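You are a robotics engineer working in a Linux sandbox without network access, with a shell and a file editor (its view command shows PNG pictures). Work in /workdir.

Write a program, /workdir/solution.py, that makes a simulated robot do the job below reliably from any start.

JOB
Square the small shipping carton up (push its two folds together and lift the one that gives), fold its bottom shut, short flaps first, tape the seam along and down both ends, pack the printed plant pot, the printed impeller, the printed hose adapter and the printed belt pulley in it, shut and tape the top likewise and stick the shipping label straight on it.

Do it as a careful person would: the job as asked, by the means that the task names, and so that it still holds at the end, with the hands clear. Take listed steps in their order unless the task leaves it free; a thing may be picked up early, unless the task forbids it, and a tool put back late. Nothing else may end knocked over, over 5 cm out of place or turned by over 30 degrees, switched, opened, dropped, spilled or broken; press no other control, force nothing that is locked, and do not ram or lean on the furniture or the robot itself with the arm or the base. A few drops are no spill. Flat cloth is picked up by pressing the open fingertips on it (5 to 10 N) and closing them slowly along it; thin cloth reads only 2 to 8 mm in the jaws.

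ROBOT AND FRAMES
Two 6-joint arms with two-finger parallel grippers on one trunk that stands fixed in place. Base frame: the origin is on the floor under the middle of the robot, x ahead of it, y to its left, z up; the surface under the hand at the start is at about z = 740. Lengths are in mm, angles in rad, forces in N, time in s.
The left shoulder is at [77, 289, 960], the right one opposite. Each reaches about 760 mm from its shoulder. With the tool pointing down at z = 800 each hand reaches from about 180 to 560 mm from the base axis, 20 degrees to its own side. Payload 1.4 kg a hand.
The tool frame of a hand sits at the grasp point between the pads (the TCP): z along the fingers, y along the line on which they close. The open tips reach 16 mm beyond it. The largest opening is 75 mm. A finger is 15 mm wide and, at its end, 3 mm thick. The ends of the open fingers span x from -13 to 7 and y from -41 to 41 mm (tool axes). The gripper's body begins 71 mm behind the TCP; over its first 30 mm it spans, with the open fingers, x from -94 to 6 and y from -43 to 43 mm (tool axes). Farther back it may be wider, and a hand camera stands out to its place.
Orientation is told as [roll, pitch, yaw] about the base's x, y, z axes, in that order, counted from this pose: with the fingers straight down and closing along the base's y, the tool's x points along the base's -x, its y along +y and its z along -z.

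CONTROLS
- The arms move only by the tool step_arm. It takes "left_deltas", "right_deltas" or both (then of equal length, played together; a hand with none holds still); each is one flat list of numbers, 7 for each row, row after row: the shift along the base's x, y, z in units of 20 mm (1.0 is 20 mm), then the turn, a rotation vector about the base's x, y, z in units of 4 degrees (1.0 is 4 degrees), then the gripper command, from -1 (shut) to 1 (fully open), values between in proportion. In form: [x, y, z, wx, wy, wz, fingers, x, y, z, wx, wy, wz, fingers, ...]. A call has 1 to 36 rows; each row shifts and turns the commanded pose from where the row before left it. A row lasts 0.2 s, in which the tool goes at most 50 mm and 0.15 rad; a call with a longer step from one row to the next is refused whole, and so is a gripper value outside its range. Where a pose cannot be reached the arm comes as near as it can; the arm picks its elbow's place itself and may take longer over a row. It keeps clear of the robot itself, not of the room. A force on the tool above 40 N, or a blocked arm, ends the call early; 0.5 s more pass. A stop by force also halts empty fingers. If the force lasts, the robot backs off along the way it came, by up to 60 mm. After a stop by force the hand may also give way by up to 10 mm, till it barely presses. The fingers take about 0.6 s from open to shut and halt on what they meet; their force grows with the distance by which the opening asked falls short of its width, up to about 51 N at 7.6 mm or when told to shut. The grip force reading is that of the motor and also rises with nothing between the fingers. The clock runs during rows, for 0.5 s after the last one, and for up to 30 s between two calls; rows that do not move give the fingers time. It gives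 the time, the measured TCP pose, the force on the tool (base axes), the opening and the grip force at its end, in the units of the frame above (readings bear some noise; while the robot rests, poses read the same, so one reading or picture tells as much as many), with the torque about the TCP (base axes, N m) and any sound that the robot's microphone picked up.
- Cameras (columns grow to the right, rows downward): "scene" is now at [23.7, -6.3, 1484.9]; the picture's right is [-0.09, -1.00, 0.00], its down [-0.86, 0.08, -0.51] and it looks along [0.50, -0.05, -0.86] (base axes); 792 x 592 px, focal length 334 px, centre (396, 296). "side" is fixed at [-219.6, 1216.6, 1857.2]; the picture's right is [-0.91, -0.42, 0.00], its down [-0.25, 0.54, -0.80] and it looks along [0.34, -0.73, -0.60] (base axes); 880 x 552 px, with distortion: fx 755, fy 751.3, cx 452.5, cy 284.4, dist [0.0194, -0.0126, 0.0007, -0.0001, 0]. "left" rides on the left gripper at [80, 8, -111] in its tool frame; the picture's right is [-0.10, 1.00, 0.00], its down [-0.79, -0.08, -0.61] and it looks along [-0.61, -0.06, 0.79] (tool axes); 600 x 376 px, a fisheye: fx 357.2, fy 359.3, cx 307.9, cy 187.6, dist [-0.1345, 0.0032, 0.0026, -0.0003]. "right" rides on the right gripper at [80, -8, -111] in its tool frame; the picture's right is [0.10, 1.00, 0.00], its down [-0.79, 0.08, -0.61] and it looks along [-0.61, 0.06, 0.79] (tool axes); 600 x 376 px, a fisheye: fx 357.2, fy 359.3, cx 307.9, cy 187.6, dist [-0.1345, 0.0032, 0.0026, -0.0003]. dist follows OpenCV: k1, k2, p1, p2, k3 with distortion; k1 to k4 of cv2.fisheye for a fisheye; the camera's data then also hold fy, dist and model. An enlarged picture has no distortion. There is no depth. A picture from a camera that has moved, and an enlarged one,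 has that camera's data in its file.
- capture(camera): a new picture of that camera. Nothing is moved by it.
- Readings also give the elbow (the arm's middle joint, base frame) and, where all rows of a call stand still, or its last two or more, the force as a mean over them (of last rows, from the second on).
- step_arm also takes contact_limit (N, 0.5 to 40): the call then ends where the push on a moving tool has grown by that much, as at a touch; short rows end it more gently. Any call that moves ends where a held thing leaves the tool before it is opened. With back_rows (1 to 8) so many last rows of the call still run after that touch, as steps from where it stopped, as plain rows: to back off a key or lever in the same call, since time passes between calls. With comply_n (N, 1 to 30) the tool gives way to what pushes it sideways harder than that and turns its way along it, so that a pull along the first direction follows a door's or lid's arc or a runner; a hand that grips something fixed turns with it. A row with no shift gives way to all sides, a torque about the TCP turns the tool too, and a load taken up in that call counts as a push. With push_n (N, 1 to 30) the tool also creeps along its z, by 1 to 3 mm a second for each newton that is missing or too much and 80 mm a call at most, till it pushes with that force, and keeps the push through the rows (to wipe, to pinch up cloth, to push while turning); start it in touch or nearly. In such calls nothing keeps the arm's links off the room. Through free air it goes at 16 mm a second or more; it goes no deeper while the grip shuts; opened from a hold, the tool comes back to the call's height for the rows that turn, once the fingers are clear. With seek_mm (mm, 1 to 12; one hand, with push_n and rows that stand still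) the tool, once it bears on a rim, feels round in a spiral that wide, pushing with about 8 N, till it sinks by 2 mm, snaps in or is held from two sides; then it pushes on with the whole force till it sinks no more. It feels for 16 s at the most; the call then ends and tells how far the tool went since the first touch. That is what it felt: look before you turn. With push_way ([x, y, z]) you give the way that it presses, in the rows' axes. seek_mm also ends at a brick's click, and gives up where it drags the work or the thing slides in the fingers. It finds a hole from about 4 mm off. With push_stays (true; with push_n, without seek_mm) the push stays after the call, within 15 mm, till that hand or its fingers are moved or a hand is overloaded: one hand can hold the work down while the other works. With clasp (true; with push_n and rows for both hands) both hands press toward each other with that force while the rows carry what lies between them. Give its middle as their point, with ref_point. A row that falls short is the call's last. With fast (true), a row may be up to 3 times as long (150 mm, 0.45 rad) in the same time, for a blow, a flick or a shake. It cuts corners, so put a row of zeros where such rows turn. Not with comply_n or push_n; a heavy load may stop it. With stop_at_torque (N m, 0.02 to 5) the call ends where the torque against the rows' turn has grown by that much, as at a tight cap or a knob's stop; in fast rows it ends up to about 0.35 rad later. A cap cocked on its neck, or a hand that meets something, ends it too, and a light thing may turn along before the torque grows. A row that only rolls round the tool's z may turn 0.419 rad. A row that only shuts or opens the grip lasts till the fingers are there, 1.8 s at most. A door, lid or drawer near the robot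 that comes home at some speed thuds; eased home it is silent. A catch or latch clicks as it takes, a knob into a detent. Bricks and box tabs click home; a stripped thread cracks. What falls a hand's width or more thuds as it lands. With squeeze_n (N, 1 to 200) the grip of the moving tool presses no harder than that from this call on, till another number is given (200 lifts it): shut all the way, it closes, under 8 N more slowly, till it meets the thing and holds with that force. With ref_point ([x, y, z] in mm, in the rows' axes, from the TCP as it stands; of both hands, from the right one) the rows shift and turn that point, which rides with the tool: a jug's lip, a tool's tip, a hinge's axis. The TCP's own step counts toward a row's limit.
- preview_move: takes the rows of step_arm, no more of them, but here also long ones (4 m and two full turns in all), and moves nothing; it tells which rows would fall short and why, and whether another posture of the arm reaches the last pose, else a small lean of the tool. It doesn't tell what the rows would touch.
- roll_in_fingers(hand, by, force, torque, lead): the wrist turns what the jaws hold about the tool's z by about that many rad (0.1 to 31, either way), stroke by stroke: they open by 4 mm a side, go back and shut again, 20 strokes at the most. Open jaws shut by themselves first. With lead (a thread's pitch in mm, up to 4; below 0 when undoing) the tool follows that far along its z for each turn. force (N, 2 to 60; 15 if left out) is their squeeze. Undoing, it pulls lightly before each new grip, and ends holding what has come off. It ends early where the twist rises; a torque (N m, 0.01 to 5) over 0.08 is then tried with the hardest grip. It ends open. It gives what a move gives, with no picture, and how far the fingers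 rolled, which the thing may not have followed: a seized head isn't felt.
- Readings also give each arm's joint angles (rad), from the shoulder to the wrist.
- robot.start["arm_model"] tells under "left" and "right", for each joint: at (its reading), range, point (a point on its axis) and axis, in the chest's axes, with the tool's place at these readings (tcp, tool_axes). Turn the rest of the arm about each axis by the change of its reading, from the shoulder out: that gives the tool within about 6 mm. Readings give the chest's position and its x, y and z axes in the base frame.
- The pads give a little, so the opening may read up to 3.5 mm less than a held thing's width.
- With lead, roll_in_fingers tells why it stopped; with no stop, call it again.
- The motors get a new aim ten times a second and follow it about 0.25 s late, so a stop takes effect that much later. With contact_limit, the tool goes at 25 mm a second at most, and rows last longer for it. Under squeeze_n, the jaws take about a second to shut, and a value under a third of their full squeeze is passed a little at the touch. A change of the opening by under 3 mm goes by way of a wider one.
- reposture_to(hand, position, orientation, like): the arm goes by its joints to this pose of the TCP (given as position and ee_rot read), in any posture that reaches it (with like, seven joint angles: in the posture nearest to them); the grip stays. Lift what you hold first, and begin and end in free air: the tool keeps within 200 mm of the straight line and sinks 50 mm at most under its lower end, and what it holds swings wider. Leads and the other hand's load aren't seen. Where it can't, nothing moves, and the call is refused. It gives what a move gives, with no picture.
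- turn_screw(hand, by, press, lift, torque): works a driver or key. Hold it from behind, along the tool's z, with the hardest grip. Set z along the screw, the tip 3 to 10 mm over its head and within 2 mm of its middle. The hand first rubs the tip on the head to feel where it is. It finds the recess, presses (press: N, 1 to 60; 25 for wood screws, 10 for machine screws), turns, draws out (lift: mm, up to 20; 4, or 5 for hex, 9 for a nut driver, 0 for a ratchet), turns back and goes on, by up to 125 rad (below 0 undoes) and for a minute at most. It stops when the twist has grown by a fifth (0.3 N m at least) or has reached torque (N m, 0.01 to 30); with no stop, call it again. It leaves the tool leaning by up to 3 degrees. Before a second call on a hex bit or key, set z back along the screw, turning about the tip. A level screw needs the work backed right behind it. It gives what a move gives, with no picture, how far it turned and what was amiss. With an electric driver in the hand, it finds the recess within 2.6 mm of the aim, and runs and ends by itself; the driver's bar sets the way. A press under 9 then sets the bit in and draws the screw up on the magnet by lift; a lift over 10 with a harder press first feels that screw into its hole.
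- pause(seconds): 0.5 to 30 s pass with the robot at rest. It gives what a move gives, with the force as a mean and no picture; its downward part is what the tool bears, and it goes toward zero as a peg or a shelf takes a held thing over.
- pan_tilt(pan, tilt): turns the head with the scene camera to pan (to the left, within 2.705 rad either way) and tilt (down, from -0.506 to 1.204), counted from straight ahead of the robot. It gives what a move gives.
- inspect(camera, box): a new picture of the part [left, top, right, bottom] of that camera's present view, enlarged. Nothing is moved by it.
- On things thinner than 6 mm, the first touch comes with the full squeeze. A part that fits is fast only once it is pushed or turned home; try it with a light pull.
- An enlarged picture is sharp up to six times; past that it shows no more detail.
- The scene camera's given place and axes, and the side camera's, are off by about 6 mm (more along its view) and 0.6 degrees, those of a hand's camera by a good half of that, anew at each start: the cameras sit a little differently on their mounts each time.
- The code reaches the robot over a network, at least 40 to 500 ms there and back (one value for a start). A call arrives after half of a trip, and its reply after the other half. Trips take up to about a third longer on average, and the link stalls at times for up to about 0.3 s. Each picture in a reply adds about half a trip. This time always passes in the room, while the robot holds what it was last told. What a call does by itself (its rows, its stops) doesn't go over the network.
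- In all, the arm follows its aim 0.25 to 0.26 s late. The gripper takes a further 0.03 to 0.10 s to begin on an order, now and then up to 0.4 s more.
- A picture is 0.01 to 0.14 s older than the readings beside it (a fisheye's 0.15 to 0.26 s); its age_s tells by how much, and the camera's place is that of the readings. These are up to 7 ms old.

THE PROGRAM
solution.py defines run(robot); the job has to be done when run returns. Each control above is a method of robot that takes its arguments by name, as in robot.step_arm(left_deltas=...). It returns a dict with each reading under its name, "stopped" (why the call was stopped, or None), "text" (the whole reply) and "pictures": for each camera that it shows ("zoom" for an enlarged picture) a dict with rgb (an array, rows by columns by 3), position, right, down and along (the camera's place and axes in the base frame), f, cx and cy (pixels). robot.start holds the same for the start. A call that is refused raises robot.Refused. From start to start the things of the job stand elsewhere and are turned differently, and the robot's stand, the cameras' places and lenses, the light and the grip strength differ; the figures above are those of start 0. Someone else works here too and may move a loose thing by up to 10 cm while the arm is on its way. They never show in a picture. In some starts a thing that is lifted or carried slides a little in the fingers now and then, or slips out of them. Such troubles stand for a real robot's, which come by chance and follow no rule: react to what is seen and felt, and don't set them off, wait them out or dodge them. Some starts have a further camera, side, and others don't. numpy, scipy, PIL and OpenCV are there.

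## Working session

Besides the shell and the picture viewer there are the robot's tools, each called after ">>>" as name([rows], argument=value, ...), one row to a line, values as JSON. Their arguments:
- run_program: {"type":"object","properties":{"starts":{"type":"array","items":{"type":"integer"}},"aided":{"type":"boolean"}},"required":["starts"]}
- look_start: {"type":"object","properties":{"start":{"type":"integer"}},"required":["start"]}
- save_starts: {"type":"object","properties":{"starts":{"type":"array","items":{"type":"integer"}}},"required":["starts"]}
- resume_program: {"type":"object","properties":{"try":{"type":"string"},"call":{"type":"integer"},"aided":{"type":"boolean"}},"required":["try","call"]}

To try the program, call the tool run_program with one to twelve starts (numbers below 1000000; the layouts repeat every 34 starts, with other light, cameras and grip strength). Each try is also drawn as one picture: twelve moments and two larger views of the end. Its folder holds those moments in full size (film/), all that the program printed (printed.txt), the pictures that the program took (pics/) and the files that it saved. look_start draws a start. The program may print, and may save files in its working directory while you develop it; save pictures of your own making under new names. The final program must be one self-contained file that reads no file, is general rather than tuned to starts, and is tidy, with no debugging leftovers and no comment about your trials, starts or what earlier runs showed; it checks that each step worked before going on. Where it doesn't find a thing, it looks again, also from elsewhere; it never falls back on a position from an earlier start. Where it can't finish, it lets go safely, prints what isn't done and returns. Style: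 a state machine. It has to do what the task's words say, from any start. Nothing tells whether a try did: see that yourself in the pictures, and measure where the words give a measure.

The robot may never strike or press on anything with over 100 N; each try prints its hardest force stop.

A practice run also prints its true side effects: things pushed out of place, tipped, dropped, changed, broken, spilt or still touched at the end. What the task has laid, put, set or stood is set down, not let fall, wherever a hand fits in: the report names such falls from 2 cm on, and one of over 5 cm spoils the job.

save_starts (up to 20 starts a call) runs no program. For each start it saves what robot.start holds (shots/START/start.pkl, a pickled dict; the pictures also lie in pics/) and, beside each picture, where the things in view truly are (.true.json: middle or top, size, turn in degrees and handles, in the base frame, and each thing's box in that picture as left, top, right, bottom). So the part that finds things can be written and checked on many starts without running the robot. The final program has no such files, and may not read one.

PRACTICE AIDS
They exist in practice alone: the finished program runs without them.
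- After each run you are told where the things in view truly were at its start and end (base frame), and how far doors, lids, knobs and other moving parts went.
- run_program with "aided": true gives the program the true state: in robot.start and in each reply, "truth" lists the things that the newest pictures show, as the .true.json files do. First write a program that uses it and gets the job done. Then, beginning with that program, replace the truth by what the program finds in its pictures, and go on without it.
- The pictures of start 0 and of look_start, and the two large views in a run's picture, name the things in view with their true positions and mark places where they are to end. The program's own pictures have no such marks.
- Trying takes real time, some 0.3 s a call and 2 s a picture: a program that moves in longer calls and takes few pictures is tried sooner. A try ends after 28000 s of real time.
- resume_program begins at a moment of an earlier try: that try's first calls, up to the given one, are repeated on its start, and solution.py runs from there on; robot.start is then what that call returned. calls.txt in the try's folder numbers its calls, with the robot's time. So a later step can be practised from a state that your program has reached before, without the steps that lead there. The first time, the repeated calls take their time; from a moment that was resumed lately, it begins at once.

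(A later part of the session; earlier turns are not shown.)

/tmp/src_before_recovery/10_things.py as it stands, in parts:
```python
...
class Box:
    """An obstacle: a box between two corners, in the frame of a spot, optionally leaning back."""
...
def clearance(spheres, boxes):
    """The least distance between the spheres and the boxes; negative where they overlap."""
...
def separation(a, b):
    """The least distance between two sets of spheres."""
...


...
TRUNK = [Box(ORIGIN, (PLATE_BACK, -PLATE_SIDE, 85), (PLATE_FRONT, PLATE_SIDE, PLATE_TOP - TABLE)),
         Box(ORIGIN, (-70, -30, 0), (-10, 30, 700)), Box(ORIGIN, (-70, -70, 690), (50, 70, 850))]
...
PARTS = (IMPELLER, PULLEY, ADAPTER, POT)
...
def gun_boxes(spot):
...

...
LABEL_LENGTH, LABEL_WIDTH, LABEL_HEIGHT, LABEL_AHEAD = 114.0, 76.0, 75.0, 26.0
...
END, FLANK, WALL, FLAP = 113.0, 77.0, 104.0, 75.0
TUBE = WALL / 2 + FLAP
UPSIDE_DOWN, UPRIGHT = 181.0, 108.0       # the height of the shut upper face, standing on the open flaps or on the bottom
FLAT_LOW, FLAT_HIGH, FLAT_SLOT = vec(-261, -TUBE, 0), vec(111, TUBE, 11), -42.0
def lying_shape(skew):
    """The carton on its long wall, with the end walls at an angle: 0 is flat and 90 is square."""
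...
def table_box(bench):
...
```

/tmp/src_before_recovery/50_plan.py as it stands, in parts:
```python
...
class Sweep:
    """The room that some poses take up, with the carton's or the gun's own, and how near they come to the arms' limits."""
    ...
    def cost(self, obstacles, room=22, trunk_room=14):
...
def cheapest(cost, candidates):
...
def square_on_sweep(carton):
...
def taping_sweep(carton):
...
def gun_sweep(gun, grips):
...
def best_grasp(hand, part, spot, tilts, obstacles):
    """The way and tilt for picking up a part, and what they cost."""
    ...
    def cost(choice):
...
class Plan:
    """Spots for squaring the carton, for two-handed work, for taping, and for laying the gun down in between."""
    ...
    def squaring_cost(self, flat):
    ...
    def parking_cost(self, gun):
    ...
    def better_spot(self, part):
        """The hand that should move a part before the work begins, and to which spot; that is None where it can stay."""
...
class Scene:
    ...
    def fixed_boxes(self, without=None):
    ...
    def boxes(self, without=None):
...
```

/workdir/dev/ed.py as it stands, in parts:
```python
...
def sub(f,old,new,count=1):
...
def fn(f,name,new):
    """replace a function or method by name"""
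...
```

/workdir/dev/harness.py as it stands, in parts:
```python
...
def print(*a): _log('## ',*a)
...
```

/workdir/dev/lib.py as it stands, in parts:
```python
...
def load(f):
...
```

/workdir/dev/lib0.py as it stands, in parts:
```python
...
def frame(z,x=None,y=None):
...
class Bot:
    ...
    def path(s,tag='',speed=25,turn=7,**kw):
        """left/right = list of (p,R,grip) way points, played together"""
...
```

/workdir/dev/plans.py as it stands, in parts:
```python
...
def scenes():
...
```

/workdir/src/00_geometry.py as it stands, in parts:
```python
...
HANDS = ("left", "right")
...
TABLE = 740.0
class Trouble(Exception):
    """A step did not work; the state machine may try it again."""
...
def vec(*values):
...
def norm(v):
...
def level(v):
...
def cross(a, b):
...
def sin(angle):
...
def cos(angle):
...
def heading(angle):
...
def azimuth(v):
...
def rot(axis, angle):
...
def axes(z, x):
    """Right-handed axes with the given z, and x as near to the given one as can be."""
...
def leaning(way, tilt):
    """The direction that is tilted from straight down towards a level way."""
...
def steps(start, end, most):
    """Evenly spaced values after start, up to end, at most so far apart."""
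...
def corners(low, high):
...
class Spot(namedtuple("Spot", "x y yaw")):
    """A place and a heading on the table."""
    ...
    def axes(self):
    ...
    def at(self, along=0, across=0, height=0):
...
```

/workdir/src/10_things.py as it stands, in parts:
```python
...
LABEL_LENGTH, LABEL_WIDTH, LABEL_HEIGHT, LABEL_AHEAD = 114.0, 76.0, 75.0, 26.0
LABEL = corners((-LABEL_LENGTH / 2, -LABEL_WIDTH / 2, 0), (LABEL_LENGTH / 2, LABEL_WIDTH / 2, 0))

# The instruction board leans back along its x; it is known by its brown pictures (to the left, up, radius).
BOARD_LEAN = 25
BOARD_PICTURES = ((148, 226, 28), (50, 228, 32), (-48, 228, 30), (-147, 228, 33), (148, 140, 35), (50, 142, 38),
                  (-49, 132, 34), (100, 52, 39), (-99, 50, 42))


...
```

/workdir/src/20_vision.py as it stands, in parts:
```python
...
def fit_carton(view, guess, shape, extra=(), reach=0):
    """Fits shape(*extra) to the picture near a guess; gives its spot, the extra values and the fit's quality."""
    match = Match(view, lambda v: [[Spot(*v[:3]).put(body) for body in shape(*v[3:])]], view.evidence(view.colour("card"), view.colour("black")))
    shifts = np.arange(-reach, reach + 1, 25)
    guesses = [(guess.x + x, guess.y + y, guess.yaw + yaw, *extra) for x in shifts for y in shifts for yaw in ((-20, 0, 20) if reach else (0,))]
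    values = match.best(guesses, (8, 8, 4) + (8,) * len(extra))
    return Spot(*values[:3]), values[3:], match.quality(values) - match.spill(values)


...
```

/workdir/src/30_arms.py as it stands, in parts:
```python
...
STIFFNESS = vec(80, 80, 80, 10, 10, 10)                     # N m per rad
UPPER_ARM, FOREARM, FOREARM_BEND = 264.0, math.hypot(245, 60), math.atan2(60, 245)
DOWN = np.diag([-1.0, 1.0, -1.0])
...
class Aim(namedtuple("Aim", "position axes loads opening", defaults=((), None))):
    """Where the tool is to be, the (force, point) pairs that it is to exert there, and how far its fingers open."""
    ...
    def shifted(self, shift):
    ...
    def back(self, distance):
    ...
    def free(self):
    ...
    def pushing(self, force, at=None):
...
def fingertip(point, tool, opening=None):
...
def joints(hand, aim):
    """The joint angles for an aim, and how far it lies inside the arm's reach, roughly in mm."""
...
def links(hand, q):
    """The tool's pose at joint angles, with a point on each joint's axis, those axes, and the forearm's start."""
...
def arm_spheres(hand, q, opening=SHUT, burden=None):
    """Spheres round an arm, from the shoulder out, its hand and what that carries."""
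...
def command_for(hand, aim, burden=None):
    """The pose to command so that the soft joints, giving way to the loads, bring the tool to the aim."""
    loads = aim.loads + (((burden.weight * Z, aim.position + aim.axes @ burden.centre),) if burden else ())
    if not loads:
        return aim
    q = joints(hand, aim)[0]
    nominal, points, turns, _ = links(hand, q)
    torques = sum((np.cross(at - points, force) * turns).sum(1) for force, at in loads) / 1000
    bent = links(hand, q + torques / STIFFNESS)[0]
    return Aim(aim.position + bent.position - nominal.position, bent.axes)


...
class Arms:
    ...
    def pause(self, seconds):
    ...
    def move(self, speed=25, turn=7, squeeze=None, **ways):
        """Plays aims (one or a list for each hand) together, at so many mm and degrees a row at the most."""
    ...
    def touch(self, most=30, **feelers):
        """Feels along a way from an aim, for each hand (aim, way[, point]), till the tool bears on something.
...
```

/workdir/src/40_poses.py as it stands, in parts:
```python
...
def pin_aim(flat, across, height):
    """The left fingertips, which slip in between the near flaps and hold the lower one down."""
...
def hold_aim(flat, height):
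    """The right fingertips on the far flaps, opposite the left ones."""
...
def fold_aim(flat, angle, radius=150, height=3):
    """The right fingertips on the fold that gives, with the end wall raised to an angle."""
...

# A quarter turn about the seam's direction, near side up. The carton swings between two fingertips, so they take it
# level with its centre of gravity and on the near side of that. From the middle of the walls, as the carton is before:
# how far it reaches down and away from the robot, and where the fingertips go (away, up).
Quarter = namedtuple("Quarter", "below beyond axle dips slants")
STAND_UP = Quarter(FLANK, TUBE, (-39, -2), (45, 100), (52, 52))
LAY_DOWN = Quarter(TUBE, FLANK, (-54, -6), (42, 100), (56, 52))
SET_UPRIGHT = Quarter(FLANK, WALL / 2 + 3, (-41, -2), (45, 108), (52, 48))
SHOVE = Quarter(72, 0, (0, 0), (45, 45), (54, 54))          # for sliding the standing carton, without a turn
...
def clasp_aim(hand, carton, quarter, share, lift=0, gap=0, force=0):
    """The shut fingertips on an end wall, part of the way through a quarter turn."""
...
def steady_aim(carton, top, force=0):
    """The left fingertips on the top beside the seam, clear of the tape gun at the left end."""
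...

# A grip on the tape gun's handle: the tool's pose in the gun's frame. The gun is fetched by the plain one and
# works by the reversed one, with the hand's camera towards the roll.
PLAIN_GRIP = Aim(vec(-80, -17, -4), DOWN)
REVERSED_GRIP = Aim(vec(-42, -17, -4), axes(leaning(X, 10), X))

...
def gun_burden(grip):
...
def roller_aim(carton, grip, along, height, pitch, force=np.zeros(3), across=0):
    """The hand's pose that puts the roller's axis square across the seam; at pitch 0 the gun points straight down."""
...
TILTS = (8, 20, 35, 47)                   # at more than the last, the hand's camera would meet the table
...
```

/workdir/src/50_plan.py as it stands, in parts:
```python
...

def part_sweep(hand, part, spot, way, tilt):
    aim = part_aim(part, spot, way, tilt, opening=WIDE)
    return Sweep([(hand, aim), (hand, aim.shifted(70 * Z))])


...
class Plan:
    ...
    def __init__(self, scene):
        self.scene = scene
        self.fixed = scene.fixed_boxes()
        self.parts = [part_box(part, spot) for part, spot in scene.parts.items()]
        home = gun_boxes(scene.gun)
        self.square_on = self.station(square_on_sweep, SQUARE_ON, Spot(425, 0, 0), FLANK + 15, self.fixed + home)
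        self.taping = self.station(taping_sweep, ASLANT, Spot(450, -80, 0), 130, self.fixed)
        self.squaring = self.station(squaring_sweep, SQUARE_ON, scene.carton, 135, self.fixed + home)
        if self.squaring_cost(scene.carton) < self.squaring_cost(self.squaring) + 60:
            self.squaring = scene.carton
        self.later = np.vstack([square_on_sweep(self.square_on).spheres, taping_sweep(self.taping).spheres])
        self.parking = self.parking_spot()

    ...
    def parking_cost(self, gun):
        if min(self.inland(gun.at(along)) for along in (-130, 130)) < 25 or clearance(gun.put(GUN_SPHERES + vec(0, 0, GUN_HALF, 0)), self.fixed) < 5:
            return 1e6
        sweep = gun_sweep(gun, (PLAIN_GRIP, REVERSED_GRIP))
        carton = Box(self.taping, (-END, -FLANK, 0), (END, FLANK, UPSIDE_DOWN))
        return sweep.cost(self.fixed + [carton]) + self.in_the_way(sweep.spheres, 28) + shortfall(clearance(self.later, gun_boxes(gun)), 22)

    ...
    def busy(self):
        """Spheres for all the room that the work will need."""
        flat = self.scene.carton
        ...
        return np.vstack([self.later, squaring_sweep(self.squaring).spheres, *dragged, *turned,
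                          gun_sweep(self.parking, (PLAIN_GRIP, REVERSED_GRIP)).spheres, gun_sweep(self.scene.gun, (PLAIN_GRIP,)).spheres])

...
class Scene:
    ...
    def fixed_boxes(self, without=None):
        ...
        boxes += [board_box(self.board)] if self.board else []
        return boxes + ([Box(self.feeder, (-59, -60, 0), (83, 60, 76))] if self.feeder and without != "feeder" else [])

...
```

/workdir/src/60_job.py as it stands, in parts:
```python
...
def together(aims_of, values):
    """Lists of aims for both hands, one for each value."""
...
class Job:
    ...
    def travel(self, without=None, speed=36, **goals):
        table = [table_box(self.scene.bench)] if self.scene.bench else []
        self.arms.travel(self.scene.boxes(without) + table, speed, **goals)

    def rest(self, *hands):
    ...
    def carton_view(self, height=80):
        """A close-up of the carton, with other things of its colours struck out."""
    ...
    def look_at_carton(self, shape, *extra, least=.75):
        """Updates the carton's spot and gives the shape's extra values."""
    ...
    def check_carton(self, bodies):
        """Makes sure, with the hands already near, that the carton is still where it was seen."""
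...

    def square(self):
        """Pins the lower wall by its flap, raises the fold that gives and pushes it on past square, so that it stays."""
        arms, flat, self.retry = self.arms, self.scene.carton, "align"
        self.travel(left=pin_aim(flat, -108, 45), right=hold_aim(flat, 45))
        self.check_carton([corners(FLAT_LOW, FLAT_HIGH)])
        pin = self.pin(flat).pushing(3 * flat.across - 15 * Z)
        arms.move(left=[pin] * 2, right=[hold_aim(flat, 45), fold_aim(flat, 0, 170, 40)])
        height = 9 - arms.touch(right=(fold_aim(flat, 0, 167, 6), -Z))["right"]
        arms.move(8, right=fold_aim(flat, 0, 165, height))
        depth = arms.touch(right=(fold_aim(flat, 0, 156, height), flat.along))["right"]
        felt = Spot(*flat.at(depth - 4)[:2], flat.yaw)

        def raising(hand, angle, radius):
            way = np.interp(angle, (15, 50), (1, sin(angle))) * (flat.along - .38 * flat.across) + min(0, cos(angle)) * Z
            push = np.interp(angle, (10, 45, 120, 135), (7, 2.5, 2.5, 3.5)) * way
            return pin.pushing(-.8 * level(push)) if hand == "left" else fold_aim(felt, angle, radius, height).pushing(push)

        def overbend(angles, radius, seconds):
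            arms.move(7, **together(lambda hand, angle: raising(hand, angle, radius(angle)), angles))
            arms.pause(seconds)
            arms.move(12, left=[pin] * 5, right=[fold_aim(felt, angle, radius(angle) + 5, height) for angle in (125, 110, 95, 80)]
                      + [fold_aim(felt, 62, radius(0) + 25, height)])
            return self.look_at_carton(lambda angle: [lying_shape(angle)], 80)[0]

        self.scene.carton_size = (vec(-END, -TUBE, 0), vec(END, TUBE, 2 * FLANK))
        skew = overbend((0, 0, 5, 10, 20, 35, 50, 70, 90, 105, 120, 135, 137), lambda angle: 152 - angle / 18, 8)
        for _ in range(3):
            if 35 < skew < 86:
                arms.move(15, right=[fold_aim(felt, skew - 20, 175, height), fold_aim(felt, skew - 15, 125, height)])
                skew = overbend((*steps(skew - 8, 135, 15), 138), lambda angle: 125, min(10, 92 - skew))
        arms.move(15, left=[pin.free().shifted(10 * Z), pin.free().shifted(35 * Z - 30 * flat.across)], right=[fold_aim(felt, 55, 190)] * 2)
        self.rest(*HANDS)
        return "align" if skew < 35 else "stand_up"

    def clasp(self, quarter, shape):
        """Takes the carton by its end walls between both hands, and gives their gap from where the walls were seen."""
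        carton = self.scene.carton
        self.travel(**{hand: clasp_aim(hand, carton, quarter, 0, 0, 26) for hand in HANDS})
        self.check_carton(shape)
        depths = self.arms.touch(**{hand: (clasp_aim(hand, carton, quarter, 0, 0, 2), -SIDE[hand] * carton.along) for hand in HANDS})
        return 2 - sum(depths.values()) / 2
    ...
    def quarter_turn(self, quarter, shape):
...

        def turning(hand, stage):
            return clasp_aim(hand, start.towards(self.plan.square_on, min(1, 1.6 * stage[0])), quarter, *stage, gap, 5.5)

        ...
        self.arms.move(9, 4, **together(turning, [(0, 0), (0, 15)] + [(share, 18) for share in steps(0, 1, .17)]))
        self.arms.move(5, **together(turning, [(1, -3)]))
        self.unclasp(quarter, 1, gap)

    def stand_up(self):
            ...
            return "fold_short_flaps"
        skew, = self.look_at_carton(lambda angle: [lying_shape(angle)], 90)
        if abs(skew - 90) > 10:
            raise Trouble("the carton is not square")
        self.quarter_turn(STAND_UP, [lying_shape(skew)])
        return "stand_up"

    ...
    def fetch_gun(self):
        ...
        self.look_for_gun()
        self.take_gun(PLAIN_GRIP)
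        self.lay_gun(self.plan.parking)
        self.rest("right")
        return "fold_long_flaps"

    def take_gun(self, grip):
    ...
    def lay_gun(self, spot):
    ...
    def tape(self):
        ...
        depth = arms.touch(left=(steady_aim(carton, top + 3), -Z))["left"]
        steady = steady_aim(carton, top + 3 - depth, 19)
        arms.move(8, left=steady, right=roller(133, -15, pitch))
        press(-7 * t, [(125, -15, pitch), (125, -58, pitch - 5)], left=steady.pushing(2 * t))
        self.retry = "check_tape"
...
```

```bash
cd /workdir && cat > /tmp/a.py <<'E'
exec(open('/workdir/dev/plans.py').read().split("if __name__")[0])
print([n for n,_ in scenes()])
# steady options
for c in (Spot(444,-77,135),Spot(402,-120,135),Spot(476,-60,135)):
  for top in (UPSIDE_DOWN,UPRIGHT):
    pitch=45+top/10
    R=[arm_spheres('right',joints('right',roller_aim(c,REVERSED_GRIP,a,top+u,p))[0],22,gun_burden(REVERSED_GRIP)) for a,u,p in ((140,-15,pitch),(125,-15,pitch),(125,-58,pitch-5),(141,-50,pitch-5))]
    R=np.vstack(R); out=[]
    for al in (18,-10,-40,-70):
     for ac in (30,45):
      for w in (-250,-235,-220,-205,-190):
        for tilt in (30,35,40,45,50,55):
          for roll in (-60,-35,-10,15,40):
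            way=heading(c.yaw+w); a=fingertip(c.at(al,ac,top),axes(leaning(way,tilt),-way)@rot(Z,roll),0).pushing(-19*Z)
            q,sp=joints('left',a)
            if sp<15: continue
            s=separation(arm_spheres('left',q),R); cm=command_for('left',a)
            qc,spc=joints('left',cm)
            out.append((round(s),round(norm(cm.position-a.position)),al,ac,w,tilt,roll,round(sp),round(spc)))
    a=steady_aim(c,top,19); print(c,top,'now sep',round(separation(arm_spheres('left',joints('left',a)[0]),R)),'off',round(norm(command_for('left',a).position-a.position)))
    for lim in (100,115,130): print('   ',lim,sorted([o for o in out if o[1]<lim and o[8]>5],reverse=True)[:3])
E
python3 /tmp/a.py
```

```text
[0, 1, 2, 5, 6, 9, 10, 13, 19, 20, 22, 25, 28]
Spot(x=444, y=-77, yaw=135) 181.0 now sep 23 off 128
    100 [(-8, 98, 18, 45, -235, 45, -35, 18, 22), (-10, 99, 18, 45, -220, 35, -60, 27, 33), (-11, 99, 18, 30, -235, 45, -35, 24, 29)]
    115 [(5, 114, 18, 45, -235, 50, 15, 59, 68), (5, 112, 18, 30, -220, 45, -35, 63, 73), (4, 113, 18, 30, -205, 35, -10, 61, 72)]
    130 [(23, 128, 18, 30, -220, 55, -10, 104, 118), (22, 126, 18, 45, -220, 55, -10, 99, 112), (19, 129, 18, 45, -220, 40, 40, 87, 99)]
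Spot(x=444, y=-77, yaw=135) 108.0 now sep 28 off 131
    100 [(12, 98, 18, 30, -220, 30, -35, 43, 51), (11, 98, 18, 30, -235, 35, -10, 41, 48), (11, 97, 18, 45, -220, 30, -35, 40, 47)]
    115 [(34, 114, 18, 45, -220, 40, -10, 79, 89), (32, 114, 18, 45, -235, 45, 15, 73, 83), (31, 114, 18, 30, -235, 55, -10, 79, 89)]
    130 [(43, 122, 18, 45, -220, 55, -35, 108, 120), (40, 129, 18, 45, -220, 55, -10, 121, 134), (40, 126, 18, 45, -220, 50, -10, 107, 120)]
Spot(x=402, y=-120, yaw=135) 181.0 now sep 40 off 137
    100 [(31, 99, 18, 45, -235, 40, -60, 21, 26), (27, 98, 18, 45, -235, 40, -35, 26, 32), (24, 99, 18, 30, -235, 40, -35, 29, 36)]
    115 [(42, 111, 18, 45, -235, 55, -60, 55, 63), (41, 111, 18, 45, -235, 55, -35, 61, 71), (39, 113, 18, 30, -235, 55, -35, 67, 76)]
    130 [(48, 129, 18, 45, -220, 50, -10, 101, 114), (48, 127, 18, 45, -220, 55, -35, 108, 122), (47, 126, 18, 45, -235, 55, 15, 92, 105)]
Spot(x=402, y=-120, yaw=135) 108.0 now sep 28 off 140
    100 [(40, 99, 18, 45, -250, 45, -10, 32, 39), (39, 98, 18, 45, -235, 35, -60, 33, 39), (39, 97, 18, 45, -235, 35, -35, 39, 46)]
    115 [(60, 113, 18, 45, -235, 55, -35, 82, 92), (56, 110, 18, 45, -235, 50, -35, 71, 81), (55, 112, 18, 45, -235, 55, -60, 73, 82)]
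    130 [(60, 119, 18, 45, -235, 55, -10, 96, 108), (60, 113, 18, 45, -235, 55, -35, 82, 92), (58, 116, 18, 45, -235, 50, -10, 85, 96)]
Spot(x=476, y=-60, yaw=135) 181.0 now sep 17 off 127
    100 []
    115 [(4, 114, 18, 30, -190, 30, 15, 45, 54), (1, 114, 18, 45, -190, 30, 15, 42, 51), (0, 113, 18, 30, -205, 35, -10, 45, 53)]
    130 [(19, 126, 18, 30, -190, 35, 15, 67, 78), (17, 127, 18, 30, -220, 55, -10, 82, 94), (16, 129, 18, 45, -220, 40, 40, 67, 79)]
Spot(x=476, y=-60, yaw=135) 108.0 now sep 28 off 130
    100 [(0, 99, 18, 30, -220, 30, -35, 24, 30), (-4, 98, 18, 30, -235, 35, -10, 21, 26), (-5, 98, 18, 45, -220, 30, -35, 20, 25)]
    115 [(24, 110, 18, 30, -220, 30, 15, 50, 58), (22, 110, 18, 45, -205, 30, -10, 48, 57), (21, 114, 18, 45, -235, 45, 15, 50, 58)]
    130 [(40, 129, 18, 45, -220, 55, -10, 97, 108), (38, 125, 18, 45, -220, 50, -10, 84, 95), (36, 124, 18, 45, -220, 40, 15, 74, 85)]
```

```bash
cd /workdir && python3 - <<'E'
import json,glob
for f in sorted(glob.glob('shots/2/pics/*.true.json')):
    T=json.load(open(f)); T=T if isinstance(T,list) else T.get('things',T)
    print(f,[(t['name'][-14:],[round(x) for x in t.get('centre',[])],t.get('yaw')) for t in T if not t['name'].startswith('small shipping carton ')])
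E
sed -n '/def scene_of/,/def sketch/p' dev/tp.py
```

```text
shots/2/pics/000_left.true.json [('hipping carton', [454, 68, 742], -83.0), ('nted plant pot', [372, 417, 764], 140.0), ('inted impeller', [326, 281, 753], 72.0), ('d hose adapter', [308, -216, 759], -133.0), ('ed belt pulley', [347, -343, 751], 57.0), ('shipping label', [501, 313, 815], -60.0), ('label feeder', [524, 326, 777], -60.0), ('new nozzle', [520, 486, 764], -90.0)]
shots/2/pics/000_right.true.json [('hipping carton', [454, 68, 742], -83.0), ('nted plant pot', [372, 417, 764], 140.0), ('inted impeller', [326, 281, 753], 72.0), ('d hose adapter', [308, -216, 759], -133.0), ('ed belt pulley', [347, -343, 751], 57.0), ('shipping label', [501, 313, 815], -60.0), ('label feeder', [524, 326, 777], -60.0), ('new nozzle', [520, 486, 764], -90.0)]
shots/2/pics/000_scene.true.json [('hipping carton', [454, 68, 742], -83.0), ('nted plant pot', [372, 417, 764], 140.0), ('inted impeller', [326, 281, 753], 72.0), ('d hose adapter', [308, -216, 759], -133.0), ('ed belt pulley', [347, -343, 751], 57.0), ('shipping label', [501, 313, 815], -60.0), ('label feeder', [524, 326, 777], -60.0), ('new nozzle', [520, 486, 764], -90.0)]
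shots/2/pics/000_side.true.json [('hipping carton', [454, 68, 742], -83.0), ('nted plant pot', [372, 417, 764], 140.0), ('inted impeller', [326, 281, 753], 72.0), ('d hose adapter', [308, -216, 759], -133.0), ('ed belt pulley', [347, -343, 751], 57.0), ('shipping label', [501, 313, 815], -60.0), ('label feeder', [524, 326, 777], -60.0), ('new nozzle', [520, 486, 764], -90.0)]
def scene_of(d):
    if os.path.exists(d+'/scene.pkl'):
        sc=Scene(); D=pickle.load(open(d+'/scene.pkl','rb'))
        for k in ('bench','board','feeder','gun','carton'): setattr(sc,k,Spot(*D[k]) if D[k] else None)
        sc.parts={p:Spot(*D['parts'][p.name]) for p in PARTS if p.name in D['parts']}; return sc
    p=load(d+'/01_scene'); m=find_mount([p]); v=View(p,m); sc=Scene(); b=sc.bench=find_bench(v); sc.gun=find_gun(v,b); sc.carton=find_flat(v,b)
    T=json.load(open(d+'/truth.json'))['shipping label']; sc.feeder=Spot(*Spot(*T['centre'][:2],T['yaw']-90).at(-26)[:2],T['yaw']-90)
    v.hide([x.corners() for x in gun_boxes(sc.gun)]); sc.parts={p:find_part(v,p,bench=b) for p in PARTS}; v.hide([sc.carton.put(corners(FLAT_LOW,FLAT_HIGH))]); sc.board=find_board(v,b); return sc
def sketch(sc,pl,moves,name):
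```

```bash
cd /workdir && cat > /tmp/a.py <<'E'
exec(open('/workdir/dev/plans.py').read().split("if __name__")[0])
def row(c,Q,share,lift=0):
    o=[]
    for h in HANDS:
        a=clasp_aim(h,c,Q,share,lift,0,7); cm=command_for(h,a); q,sp=joints(h,a); S=arm_spheres(h,q)
        S2=arm_spheres(h,joints(h,cm)[0])
        o.append((min(sp,joints(h,cm)[1]),min(clearance(S,TRUNK),clearance(S2,TRUNK)),(S[:,2]-S[:,3]).min()-TABLE))
    return '%4d %3d %3d'%tuple(np.min(o,0))
for name,Q,cs in (('STAND',STAND_UP._replace(axle=(-24,0)),(Spot(424,40,90),Spot(484,-110,90))),('LAY',LAY_DOWN._replace(axle=(-40,-4)),(Spot(370,-60,90),Spot(440,0,90))),('SET',SET_UPRIGHT._replace(axle=(-26,0)),(Spot(370,-60,90),Spot(440,0,90)))):
    print(name)
    for d in (10,20,30,45):
        print('  start dip',d,' || '.join(' | '.join(row(c,Q._replace(dips=(d,100),slants=(s,52)),0) for s in (45,52,60,68)) for c in cs))
    for d in (100,108,116,124):
        print('  end dip',d,' || '.join(' | '.join(row(c,Q._replace(dips=(45,d),slants=(52,s)),1,15) for s in (40,48,56,64)) for c in (Spot(370,-60,90),Spot(440,0,90))))
E
python3 /tmp/a.py
```

```text
STAND
  start dip 10  -85  39  33 |  -71  56  31 |  -54  56  27 |  -37  55  24 ||  -19  58  33 |  -11  57  31 |    0  55  27 |   11  53  24
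  start dip 20  -35  47  37 |  -25  61  32 |  -13  60  26 |   -1  58  20 ||   22  62  37 |   26  61  32 |   32  58  26 |   20  56  20
  start dip 30   21  58  42 |   25  66  35 |   30  64  26 |   35  61  17 ||   53  66  42 |   54  64  35 |   48  61  26 |   29  57  17
  start dip 45   56  74  50 |   59  71  39 |   61  68  27 |   51  64  14 ||   35  70  50 |   36  67  39 |   34  64  27 |   27  60  14
  end dip 100   22  79 157 |   23  78 142 |   19  76 128 |    6  74 115 ||   74  74 157 |   81  73 142 |   87  72 128 |   77  71 115
  end dip 108   26  77 155 |   25  76 141 |   20  75 127 |    6  73 113 ||   53  70 155 |   68  70 141 |   82  70 127 |   77  69 113
  end dip 116   27  74 153 |   29  74 140 |   22  73 127 |    7  71 112 ||   15  66 153 |   31  67 140 |   47  67 127 |   62  66 112
  end dip 124    0  71 150 |    6  71 138 |   12  70 125 |   10  69 110 ||  -24  61 150 |   -4  63 138 |   13  64 125 |   30  64 110
LAY
  start dip 10 -123 -28  79 | -109  -8  77 |  -91  15  73 |  -73  29  70 ||  -56  39  79 |  -40  59  77 |  -22  66  73 |   -4  65  70
  start dip 20  -60  -7  83 |  -55   1  78 |  -47  19  72 |  -39  36  66 ||    8  50  83 |   18  67  78 |   31  70  72 |   44  68  66
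  start dip 30   11  17  88 |    3  19  81 |    0  29  72 |   -2  47  63 ||   69  71  88 |   80  75  81 |   87  73  72 |   66  70  63
  start dip 45   33  57  96 |   37  52  85 |   39  52  73 |   34  59  60 ||   79  80  96 |   85  78  85 |   91  76  73 |   66  73  60
  end dip 100   22  78 123 |   22  76 108 |   18  74  94 |    5  72  81 ||   73  73 123 |   80  72 108 |   87  70  94 |   77  68  81
  end dip 108   25  76 121 |   24  74 107 |   19  72  93 |    5  70  79 ||   75  69 121 |   81  69 107 |   87  68  93 |   77  66  79
  end dip 116   29  73 119 |   28  72 106 |   22  70  93 |    6  68  78 ||   38  65 119 |   54  65 106 |   69  65  93 |   77  64  78
  end dip 124   22  70 116 |   28  69 104 |   26  68  91 |    9  66  76 ||    0  60 116 |   17  61 104 |   34  62  91 |   50  61  76
SET
  start dip 10 -139 -15  33 | -125   5  31 | -106  29  27 |  -87  43  24 ||  -74  53  33 |  -57  57  31 |  -38  56  27 |  -18  56  24
  start dip 20  -91  -6  37 |  -82  12  32 |  -69  33  26 |  -56  48  20 ||  -19  60  37 |   -5  62  32 |   10  61  26 |   27  59  20
  start dip 30  -32   5  42 |  -31  20  35 |  -27  39  26 |  -23  58  17 ||   42  69  42 |   51  67  35 |   63  65  26 |   66  62  17
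  start dip 45   36  35  50 |   40  41  39 |   41  54  27 |   30  63  14 ||   79  74  50 |   85  72  39 |   91  69  27 |   66  65  14
  end dip 100   22  75  87 |   23  73  72 |   19  71  58 |    6  67  45 ||   74  70  87 |   81  68  72 |   87  67  58 |   77  64  45
  end dip 108   26  73  85 |   25  71  71 |   20  69  57 |    6  66  43 ||   75  66  85 |   81  65  71 |   87  64  57 |   77  62  43
  end dip 116   30  70  83 |   29  68  70 |   22  66  57 |    7  64  42 ||   55  62  83 |   70  62  70 |   84  61  57 |   77  60  42
  end dip 124   36  66  80 |   34  65  68 |   27  64  55 |   10  62  40 ||   14  57  80 |   32  57  68 |   48  57  55 |   63  57  40
```

```bash
cd /workdir && cat > /tmp/e.py <<'E'
import sys; sys.path.insert(0,'/workdir/dev')
from ed import *
sub('10_things','''LABEL = corners((-LABEL_LENGTH / 2, -LABEL_WIDTH / 2, 0), (LABEL_LENGTH / 2, LABEL_WIDTH / 2, 0))
''','''LABEL = corners((-LABEL_LENGTH / 2, -LABEL_WIDTH / 2, 0), (LABEL_LENGTH / 2, LABEL_WIDTH / 2, 0))


def feeder_boxes(spot):
    return [Box(spot, (-59, -60, 0), (59, 60, 76)), Box(spot, (59, -39, 60), (84, 39, 78))]

''')
sub('50_plan','''([Box(self.feeder, (-59, -60, 0), (83, 60, 76))] if self.feeder and without != "feeder" else [])''','''(feeder_boxes(self.feeder) if self.feeder and without != "feeder" else [])''')
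sub('20_vision','''    shifts = np.arange(-reach, reach + 1, 25)
''','''    shifts = np.arange(-reach, reach + 1, 25) if reach else (-18, 0, 18)
''')
sub('30_arms','''UPPER_ARM, FOREARM''' + ''', FOREARM_BEND =''','''MOST_LEAD = 110.0                                           # an arm whose command leads by much more counts as blocked
UPPER_ARM, FOREARM, FOREARM_BEND =''')
sub('30_arms','''    torques = sum((np.cross(at - points, force) * turns).sum(1) for force, at in loads) / 1000
    bent = links(hand, q + torques / STIFFNESS)[0]
''','''    give = sum((np.cross(at - points, force) * turns).sum(1) for force, at in loads) / 1000 / STIFFNESS
    lead = norm(links(hand, q + give)[0].position - nominal.position)
    bent = links(hand, q + give * MOST_LEAD / max(lead, MOST_LEAD))[0]
''')
sub('40_poses','''# A quarter turn about the seam's direction, near side up. The carton swings between two fingertips, so they take it
# level with its centre of gravity and on the near side of that. From the middle of the walls, as the carton is before:
# how far it reaches down and away from the robot, and where the fingertips go (away, up).''','''# A quarter turn about the seam's direction, near side up. The hands turn most of the way; the carton can swing between
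# their fingertips, so these take it on the near side of its centre of gravity. From the middle of the walls, as the carton
# is before: how far it reaches down and away from the robot, and where the fingertips go (away, up).''')
sub('40_poses','(-39, -2), (45, 100), (52, 52))','(-26, 0), (35, 116), (52, 54))')
sub('40_poses','(-54, -6), (42, 100), (56, 52))','(-42, -4), (40, 116), (52, 50))')
sub('40_poses','(-41, -2), (45, 108), (52, 48))','(-28, 0), (42, 116), (50, 50))')
sub('40_poses','''# A grip on the tape gun's handle: the tool's pose in the gun's frame. The gun is fetched by the plain one and
# works by the reversed one, with the hand's camera towards the roll.
PLAIN_GRIP = Aim(vec(-80, -17, -4), DOWN)
''','''# A grip on the tape gun's handle: the tool's pose in the gun's frame. The gun is fetched by a plain one and
# works by the reversed one, with the hand's camera towards the roll.
PLAIN_GRIPS = {tilt: Aim(vec(-80, -17, -4), axes(leaning(X, tilt), -X)) for tilt in (0, 12, 24, 36)}
''')
sub('50_plan','''def part_sweep(''','''def best_gun_grip(spots, obstacles):
    """The plain grip that suits the gun at all of some spots."""
    return PLAIN_GRIPS[cheapest(lambda tilt: tilt + sum(gun_sweep(spot, [PLAIN_GRIPS[tilt]]).cost(obstacles) for spot in spots), list(PLAIN_GRIPS))[0]]


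def part_sweep(''')
sub('50_plan','''        home = gun_boxes(scene.gun)
''','''        self.grips = (best_gun_grip([scene.gun], self.fixed), REVERSED_GRIP)
        home = gun_boxes(scene.gun)
''')
sub('50_plan','gun_sweep(gun, (PLAIN_GRIP, REVERSED_GRIP))','gun_sweep(gun, self.grips)')
sub('50_plan','gun_sweep(self.parking, (PLAIN_GRIP, REVERSED_GRIP)).spheres, gun_sweep(self.scene.gun, (PLAIN_GRIP,)).spheres','gun_sweep(self.parking, self.grips).spheres, gun_sweep(self.scene.gun, self.grips[:1]).spheres')
sub('60_job','''        self.take_gun(PLAIN_GRIP)
        self.lay_gun(self.plan.parking)
        self.rest("right")
        return "fold_long_flaps"
''','''        self.carry_gun(self.plan.parking)
        return "fold_long_flaps"

    def carry_gun(self, spot):
        self.take_gun(best_gun_grip([self.scene.gun, spot], self.scene.boxes("gun")))
        self.lay_gun(spot)
        self.rest("right")
''')
sub('60_job','''        self.take_gun(PLAIN_GRIP)
        self.lay_gun(self.gun_home)
        self.rest("right")
''','''        self.carry_gun(self.gun_home)
''')
sub('60_job','''        steady = steady_aim(carton, top + 3 - depth, 19)
''','''        steady = steady_aim(carton, top + 3 - depth, 15)
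''')
sub('60_job','left=steady.pushing(2 * t))','left=steady.pushing(3.5 * t))')
sub('60_job','''        table = [table_box(self.scene.bench)] if self.scene.bench else []
''','''        if clearance(Sweep(goals.items()).spheres, self.scene.fixed_boxes()) < -6:
            raise Trouble("something stands where the hand is to go")
        table = [table_box(self.scene.bench)] if self.scene.bench else []
''')
fn('60_job','square','''
    def square(self):
        """Pins the lower wall by its flap, and feels for the fold that gives."""
        arms, flat, self.retry = self.arms, self.scene.carton, "align"
        self.travel(left=pin_aim(flat, -108, 45), right=hold_aim(flat, 45))
        self.check_carton([corners(FLAT_LOW, FLAT_HIGH)])
        pin = self.pin(flat).pushing(3 * flat.across - 15 * Z)
        arms.move(left=[pin] * 2, right=[hold_aim(flat, 45), fold_aim(flat, 0, 170, 40)])
        height = 9 - arms.touch(right=(fold_aim(flat, 0, 167, 6), -Z))["right"]
        arms.move(8, right=fold_aim(flat, 0, 165, height))
        depth = arms.touch(right=(fold_aim(flat, 0, 156, height), flat.along))["right"]
        stages = [(angle, 152 - angle / 18) for angle in (0, 0, 5, 10, 20, 35, 50, 70, 90, 105, 120, 135, 137)]
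        return self.raise_fold(pin, Spot(*flat.at(depth - 4)[:2], flat.yaw), height, stages, 8)

    def raise_fold(self, pin, flat, height, stages, seconds):
        """Pushes the end wall up, by (angle, radius), and holds it well past square, since it springs back."""
        arms, radius, self.retry = self.arms, stages[-1][1], "stand_up"

        def raising(hand, stage):
            angle = stage[0]
            way = np.interp(angle, (15, 50), (1, sin(angle))) * (flat.along - .38 * flat.across) + min(0, cos(angle)) * Z
            push = np.interp(angle, (10, 45, 120, 135), (7, 2.5, 2.5, 3.5)) * way
            return pin.pushing(-.8 * level(push)) if hand == "left" else fold_aim(flat, *stage, height).pushing(push)

        self.scene.carton_size = (vec(-END, -TUBE, 0), vec(END, TUBE, 2 * FLANK))
        arms.move(7, **together(raising, stages))
        arms.pause(seconds)
        arms.move(12, left=[pin] * 5, right=[fold_aim(flat, angle, radius + 5, height) for angle in (125, 110, 95, 80)] + [fold_aim(flat, 62, 177, height)])
        arms.move(15, left=[pin.free().shifted(10 * Z), pin_aim(flat, -144, 42)], right=[fold_aim(flat, 55, 190)] * 2)
        self.rest(*HANDS)
        return "stand_up"

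    def look_at_lying_carton(self):
        """Gives the angle at which its end walls stand."""
        view = self.carton_view()
        fits = [fit_carton(view, self.scene.carton, lambda angle: [lying_shape(angle)], [skew], 50) for skew in (10, 50, 90)]
        spot, (skew,), quality = max(fits, key=lambda fit: fit[2])
        if quality < .75:
            raise Trouble("the carton does not look as it should")
        self.scene.carton = spot
        return skew

    def square_again(self):
        """Pins the carton that stands open but leans, and pushes it past square once more."""
        arms, skew, self.retry = self.arms, self.look_at_lying_carton(), "stand_up"
        flat = self.scene.carton
        self.travel(left=pin_aim(flat, -144, 42), right=fold_aim(flat, skew - 20, 175))
        arms.move(12, left=pin_aim(flat, -112, 22), right=fold_aim(flat, skew - 15, 125))
        height = 8 - arms.touch(left=(pin_aim(flat, -112, 8), -Z))["left"]
        pin = pin_aim(flat, -112, height).pushing(3 * flat.across - 15 * Z)
        return self.raise_fold(pin, flat, 3, [(angle, 125) for angle in (skew - 12, *steps(skew - 12, 138, 15))], min(10, 92 - skew))
''')
sub('60_job','''        skew, = self.look_at_carton(lambda angle: [lying_shape(angle)], 90)
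        if abs(skew - 90) > 10:
            raise Trouble("the carton is not square")
''','''        skew = self.look_at_lying_carton()
        if skew < 82:
            return "align" if skew < 15 else "square_again"
''')
sub('60_job','''quarter, *stage, gap, 5.5)''','''quarter, *stage, gap, 7)''')
sub('60_job','''        self.arms.move(5, **together(turning, [(1, -3)]))
''','''        self.arms.move(5, **together(turning, [(1, -5)]))
''')
E
python3 /tmp/e.py && cat > /tmp/a.py <<'E'
exec(open('/workdir/dev/plans.py').read().split("if __name__")[0])
for n,sc in scenes():
    t=time.time(); pl=Plan(sc); I=lambda v:','.join('%d'%x for x in v)
    o=[]
    for p in PARTS:
        h,s=pl.better_spot(p)
        if s:
            w,ti,c=best_grasp(h,p,sc.parts[p],TILTS,sc.boxes(p)); sw=part_sweep(h,p,sc.parts[p],w,ti)
            o.append('%s %s %s>%s w%d t%d c%d r%d tr%d ob%d'%(p.name[:4],h[0],I(sc.parts[p][:2]),I(s[:2]),azimuth(w),ti,c,sw.reach,clearance(sw.spheres,TRUNK),clearance(sw.spheres,sc.boxes(p)))); sc.parts[p]=s
    print(n,'e%d'%sc.bench.x,I(pl.squaring),I(pl.square_on[:2]),I(pl.taping[:2]),I(pl.parking),'c',I([pl.squaring_cost(pl.squaring),square_on_sweep(pl.square_on).cost(pl.fixed),taping_sweep(pl.taping).cost(pl.fixed),pl.parking_cost(pl.parking),gun_sweep(sc.gun,pl.grips[:1]).reach]),' | '.join(o))
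E
rm dev/scenes.pkl; python3 /tmp/a.py
```

```text
runs/004_start9 FileNotFoundError(2, 'No such file or directory')
runs/005_start9 AttributeError("'NoneType' object has no attribute 'put'")
runs/006_start8 FileNotFoundError(2, 'No such file or directory')
runs/007_start8 FileNotFoundError(2, 'No such file or directory')
runs/008_start8 FileNotFoundError(2, 'No such file or directory')
runs/009_start8 FileNotFoundError(2, 'No such file or directory')
runs/010_start8 FileNotFoundError(2, 'No such file or directory')
runs/011_start8 FileNotFoundError(2, 'No such file or directory')
runs/012_start8 FileNotFoundError(2, 'No such file or directory')
runs/013_start8 FileNotFoundError(2, 'No such file or directory')
runs/014_start8 FileNotFoundError(2, 'No such file or directory')
runs/015_start8 FileNotFoundError(2, 'No such file or directory')
runs/016_start8 FileNotFoundError(2, 'No such file or directory')
runs/017_start8 FileNotFoundError(2, 'No such file or directory')
runs/018_start8 FileNotFoundError(2, 'No such file or directory')
runs/019_start8 FileNotFoundError(2, 'No such file or directory')
runs/020_start8 FileNotFoundError(2, 'No such file or directory')
runs/021_start8 FileNotFoundError(2, 'No such file or directory')
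runs/022_start8 FileNotFoundError(2, 'No such file or directory')
runs/023_start8 FileNotFoundError(2, 'No such file or directory')
runs/024_start8 FileNotFoundError(2, 'No such file or directory')
runs/025_start8 FileNotFoundError(2, 'No such file or directory')
runs/026_start8 FileNotFoundError(2, 'No such file or directory')
runs/027_start8 FileNotFoundError(2, 'No such file or directory')
runs/028_start8 FileNotFoundError(2, 'No such file or directory')
runs/029_start8 FileNotFoundError(2, 'No such file or directory')
runs/030_start8 FileNotFoundError(2, 'No such file or directory')
runs/031_start8 FileNotFoundError(2, 'No such file or directory')
runs/034_start7 AttributeError("'NoneType' object has no attribute 'axes'")
runs/039_start8 FileNotFoundError(2, 'No such file or directory')
0 e247 446,0,90 386,20 446,-80 371,-495,-130 c 92,10,0,0,61 impe l 387,205>317,232 w-46 t8 c3 r167 tr74 ob17 | hose r 299,-301>289,-327 w-15 t8 c2 r122 tr32 ob28
1 e198 476,-20,90 386,-60 454,-80 461,-417,-115 c 1209,674,0,0,58 impe l 260,304>548,366 w-58 t47 c536 r52 tr15 ob-1 | hose r 393,-199>268,-277 w16 t8 c1 r158 tr74 ob60
2 e246 446,20,90 394,-40 446,-80 461,-417,-115 c 404,77,0,0,53 hose r 305,-213>316,-416 w19 t8 c1 r140 tr39 ob44
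3 e345 492,-20,90 438,0 476,-60 530,-393,52 c 120,172,0,0,81 hose r 405,-278>389,-467 w48 t8 c6 r163 tr74 ob19 | plan l 420,314>444,316 w2 t8 c1 r141 tr74 ob64
5 e346 492,-100,90 438,0 476,-60 506,-474,38 c 240,172,0,120,55 impe l 499,142>500,238 w10 t35 c10 r145 tr70 ob15 | belt r 471,-430>416,-433 w-17 t8 c1 r78 tr64 ob23 | hose r 447,-340>388,-517 w-36 t8 c3 r120 tr70 ob19 | plan l 559,342>472,322 w-55 t20 c39 r37 tr59 ob10
6 e198 424,100,90 394,-20 402,-120 326,-450,-130 c 1575,0,435,0,121 hose r 388,-211>436,-473 w60 t8 c8 r165 tr75 ob14
9 e196 438,-20,90 386,60 446,-80 326,-507,-137 c 683,415,0,0,109 hose r 226,-284>462,-495 w-69 t8 c220 r57 tr15 ob41
10 e295 446,-20,90 394,0 446,-80 518,-405,-107 c 126,0,0,10,72 hose r 361,-256>338,-332 w8 t8 c1 r180 tr77 ob46
13 e296 454,-60,90 394,0 446,-80 473,-519,-115 c 240,0,0,0,58 hose r 408,-298>339,-378 w-44 t8 c6 r161 tr74 ob18 | plan l 400,218>394,321 w-13 t8 c1 r151 tr75 ob44
19 e249 454,40,90 402,-20 446,-80 518,-372,60 c 120,0,0,0,67 plan l 424,299>375,366 w0 t8 c1 r137 tr73 ob19
20 e248 446,-40,90 410,0 446,-80 428,-474,-122 c 81,0,0,0,34 impe l 439,154>430,287 w-21 t8 c1 r103 tr67 ob24
22 e346 484,-40,90 438,0 476,-60 587,-339,53 c 240,172,0,213,57 belt r 509,-374>472,-390 w-9 t20 c4 r106 tr68 ob17 | hose r 478,-286>388,-362 w-28 t8 c3 r92 tr66 ob17 | plan l 590,282>528,281 w-1 t35 c7 r93 tr65 ob34
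25 e244 454,-60,90 378,-20 424,-80 371,-552,-137 c 285,21,1,0,69 impe l 350,136>287,182 w-29 t8 c1 r173 tr75 ob38
28 e245 438,0,90 402,0 416,-120 383,-495,-130 c 292,0,5,0,71 hose r 366,-257>483,-523 w7 t8 c1 r180 tr77 ob41
```

```bash
cd /workdir && cat > dev/why.py <<'E'
exec(open('/workdir/dev/plans.py').read().split("if __name__")[0])
I=lambda v:','.join('%d'%x for x in v)
def why(sc,sweep_of,spot,obs,lim=12):
    got=[]; init=Sweep.__init__
    def spy(s,poses,*cl): got.append((list(poses),cl)); init(s,poses,*cl)
    Sweep.__init__=spy; sweep_of(spot); Sweep.__init__=init
    poses,cl=got[0]; o=[]
    for i,p in enumerate(poses):
        s=Sweep([p]); cs=[clearance(s.spheres,[b]) for b in obs]; k=int(np.argmin(cs)); tr=clearance(s.spheres,TRUNK)
        if s.reach<22 or cs[k]<lim or tr<10: o.append('%d%s r%d t%d b%d:%d'%(i,p[0][0],s.reach,tr,k,cs[k]))
    for c in cl:
        cs=[clearance(c,[b]) for b in obs]; k=int(np.argmin(cs))
        if cs[k]<lim: o.append('cloud b%d:%d'%(k,cs[k]))
    return ' | '.join(o)
if __name__=='__main__':
  for n,sc in scenes():
    if len(sys.argv)>1 and str(n) not in sys.argv[1:]: continue
    pl=Plan(sc); obs=pl.fixed+gun_boxes(sc.gun)
    print(n,'feeder',I(sc.feeder),'board',sc.board and I(sc.board))
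    for nm,f,s in (('sq',squaring_sweep,pl.squaring),('on',square_on_sweep,pl.square_on),('tp',taping_sweep,pl.taping)): print('   ',nm,I(s),why(sc,f,s,obs if nm!='tp' else pl.fixed))
E
python3 dev/why.py 1 2 6 9 22
```

```text
1 feeder 388,302,-160 board 638,-13,1
    sq 476,-20,90 4r r125 t68 b9:3 | 6l r88 t68 b7:-9 | cloud b10:-11
    on 386,-60,90 4l r18 t41 b7:3 | 12l r56 t47 b7:6 | 34l r17 t58 b10:209
    tp 454,-80,135 
2 feeder 523,325,-149 board 630,118,0
    sq 446,20,90 6l r112 t70 b8:5 | cloud b10:6
    on 394,-40,90 
    tp 446,-80,135 
6 feeder 568,321,-135 board 566,-15,-10
    sq 424,100,90 0l r101 t-10 b8:246 | cloud b6:-4 | cloud b7:11 | cloud b7:-5 | cloud b8:-3
    on 394,-20,90 
    tp 402,-120,135 2l r82 t4 b6:212 | 8r r80 t0 b1:161 | cloud b6:6
9 feeder 510,275,-135 board 637,-62,1
    sq 438,-20,90 0l r187 t3 b8:231 | 4r r162 t71 b10:0 | 6l r80 t69 b8:-1 | cloud b10:0
    on 386,60,90 14l r70 t66 b7:9 | 15l r65 t64 b7:9 | 18r r18 t41 b10:116
    tp 446,-80,135 
22 feeder 717,286,-99 board 786,-16,2
    sq 484,-40,90 
    on 438,0,90 34l r21 t60 b8:273
    tp 476,-60,135 
```

```bash
cd /workdir && ./mk fold_short_flaps "_stepwise(job,1,\"scene\")"
```

```text
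03:53:20
```

>>> resume_program(try="067_start9", call=66, aided=true)

```text
start 9: the program ran to its end; ended at 174 s after 45 calls; force stops 0; side effects: none; picture: runs/068_start9/film.png
truly, at the start (base frame, mm): small shipping carton middle [380.0, 35.0, 742.0], turned -90.0 degrees; printed plant pot middle [262.0, 386.0, 764.0], turned -70.0 degrees; small shipping carton inside top [335.0, 35.0, 818.0], turned -90.0 degrees; printed impeller middle [272.0, 264.0, 753.0], turned -128.0 degrees; printed hose adapter middle [229.0, -287.0, 759.0], turned 144.0 degrees; printed belt pulley middle [264.0, -362.0, 751.0], turned -97.0 degrees; shipping label middle [492.0, 257.0, 815.0], turned -45.0 degrees; small shipping carton back bottom flap middle [291.0, -115.0, 751.0], turned to 0.0 degrees (shut 90.0, open 0.0); small shipping carton back wall middle [380.0, -115.0, 751.0], turned to 178.0 degrees (shut 90.0, open 0.0); small shipping carton back top flap middle [469.0, -115.0, 751.0], turned to 0.0 degrees (shut 90.0, open 0.0); small shipping carton left bottom flap middle [295.0, 70.0, 748.0], turned to 0.0 degrees (shut 90.0, open 0.0); small shipping carton left wall middle [380.0, 70.0, 748.0], turned to 2.0 degrees (shut 90.0, open 0.0); label feeder middle [511.0, 276.0, 777.0], turned -45.0 degrees; small shipping carton front bottom flap middle [291.0, 35.0, 742.0], turned to 0.0 degrees (shut 90.0, open 0.0); small shipping carton left top flap middle [465.0, 70.0, 748.0], turned to 0.0 degrees (shut 90.0, open 0.0); small shipping carton front top flap middle [469.0, 35.0, 742.0], turned to 0.0 degrees (shut 90.0, open 0.0)
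truly, at the end (base frame, mm): small shipping carton middle [437.0, -13.0, 742.0], turned -91.0 degrees; printed plant pot middle [262.0, 386.0, 764.0], turned -70.0 degrees; small shipping carton inside top [392.0, -13.0, 819.0], turned -91.0 degrees; printed impeller middle [272.0, 264.0, 753.0], turned -128.0 degrees; printed hose adapter middle [463.0, -489.0, 759.0], turned -173.0 degrees; printed belt pulley middle [264.0, -362.0, 751.0], turned -97.0 degrees; shipping label middle [492.0, 257.0, 815.0], turned -45.0 degrees; small shipping carton back bottom flap middle [348.0, -8.0, 895.0], turned to 0.0 degrees (shut 90.0, open 0.0); small shipping carton right bottom flap middle [350.0, -122.0, 819.0], turned to 0.0 degrees (shut 90.0, open 0.0); small shipping carton back wall middle [437.0, -9.0, 895.0], turned to 88.5 degrees (shut 90.0, open 0.0); small shipping carton right wall middle [435.0, -123.0, 819.0], turned to 91.5 degrees (shut 90.0, open 0.0); small shipping carton right top flap middle [520.0, -125.0, 819.0], turned to -0.0 degrees (shut 90.0, open 0.0); small shipping carton back top flap middle [525.0, -11.0, 895.0], turned to 0.0 degrees (shut 90.0, open 0.0)
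truly, parts that move: small shipping carton back bottom flap turns from 90 (shut) to 0 (open) degrees: 0 at the start, 0 to 0 on the way, 0 at the end; small shipping carton back wall turns from 90 (shut) to 0 (open) degrees: 178 at the start, 45 to 178 on the way, 88.5 at the end; small shipping carton back top flap turns from 90 (shut) to 0 (open) degrees: 0 at the start, 0 to 0 on the way, 0 at the end; small shipping carton left bottom flap turns from 90 (shut) to 0 (open) degrees: 0 at the start, 0 to 0.4 on the way, 0.4 at the end; small shipping carton left wall turns from 90 (shut) to 0 (open) degrees: 2 at the start, 2 to 135 on the way, 91.5 at the end; small shipping carton front bottom flap turns from 90 (shut) to 0 (open) degrees: 0 at the start, -0.1 to 0.2 on the way, -0 at the end; small shipping carton left top flap turns from 90 (shut) to 0 (open) degrees: 0 at the start, 0 to 0.4 on the way, 0.4 at the end; small shipping carton front top flap turns from 90 (shut) to 0 (open) degrees: 0 at the start, 0 to 0.1 on the way, 0 at the end
```

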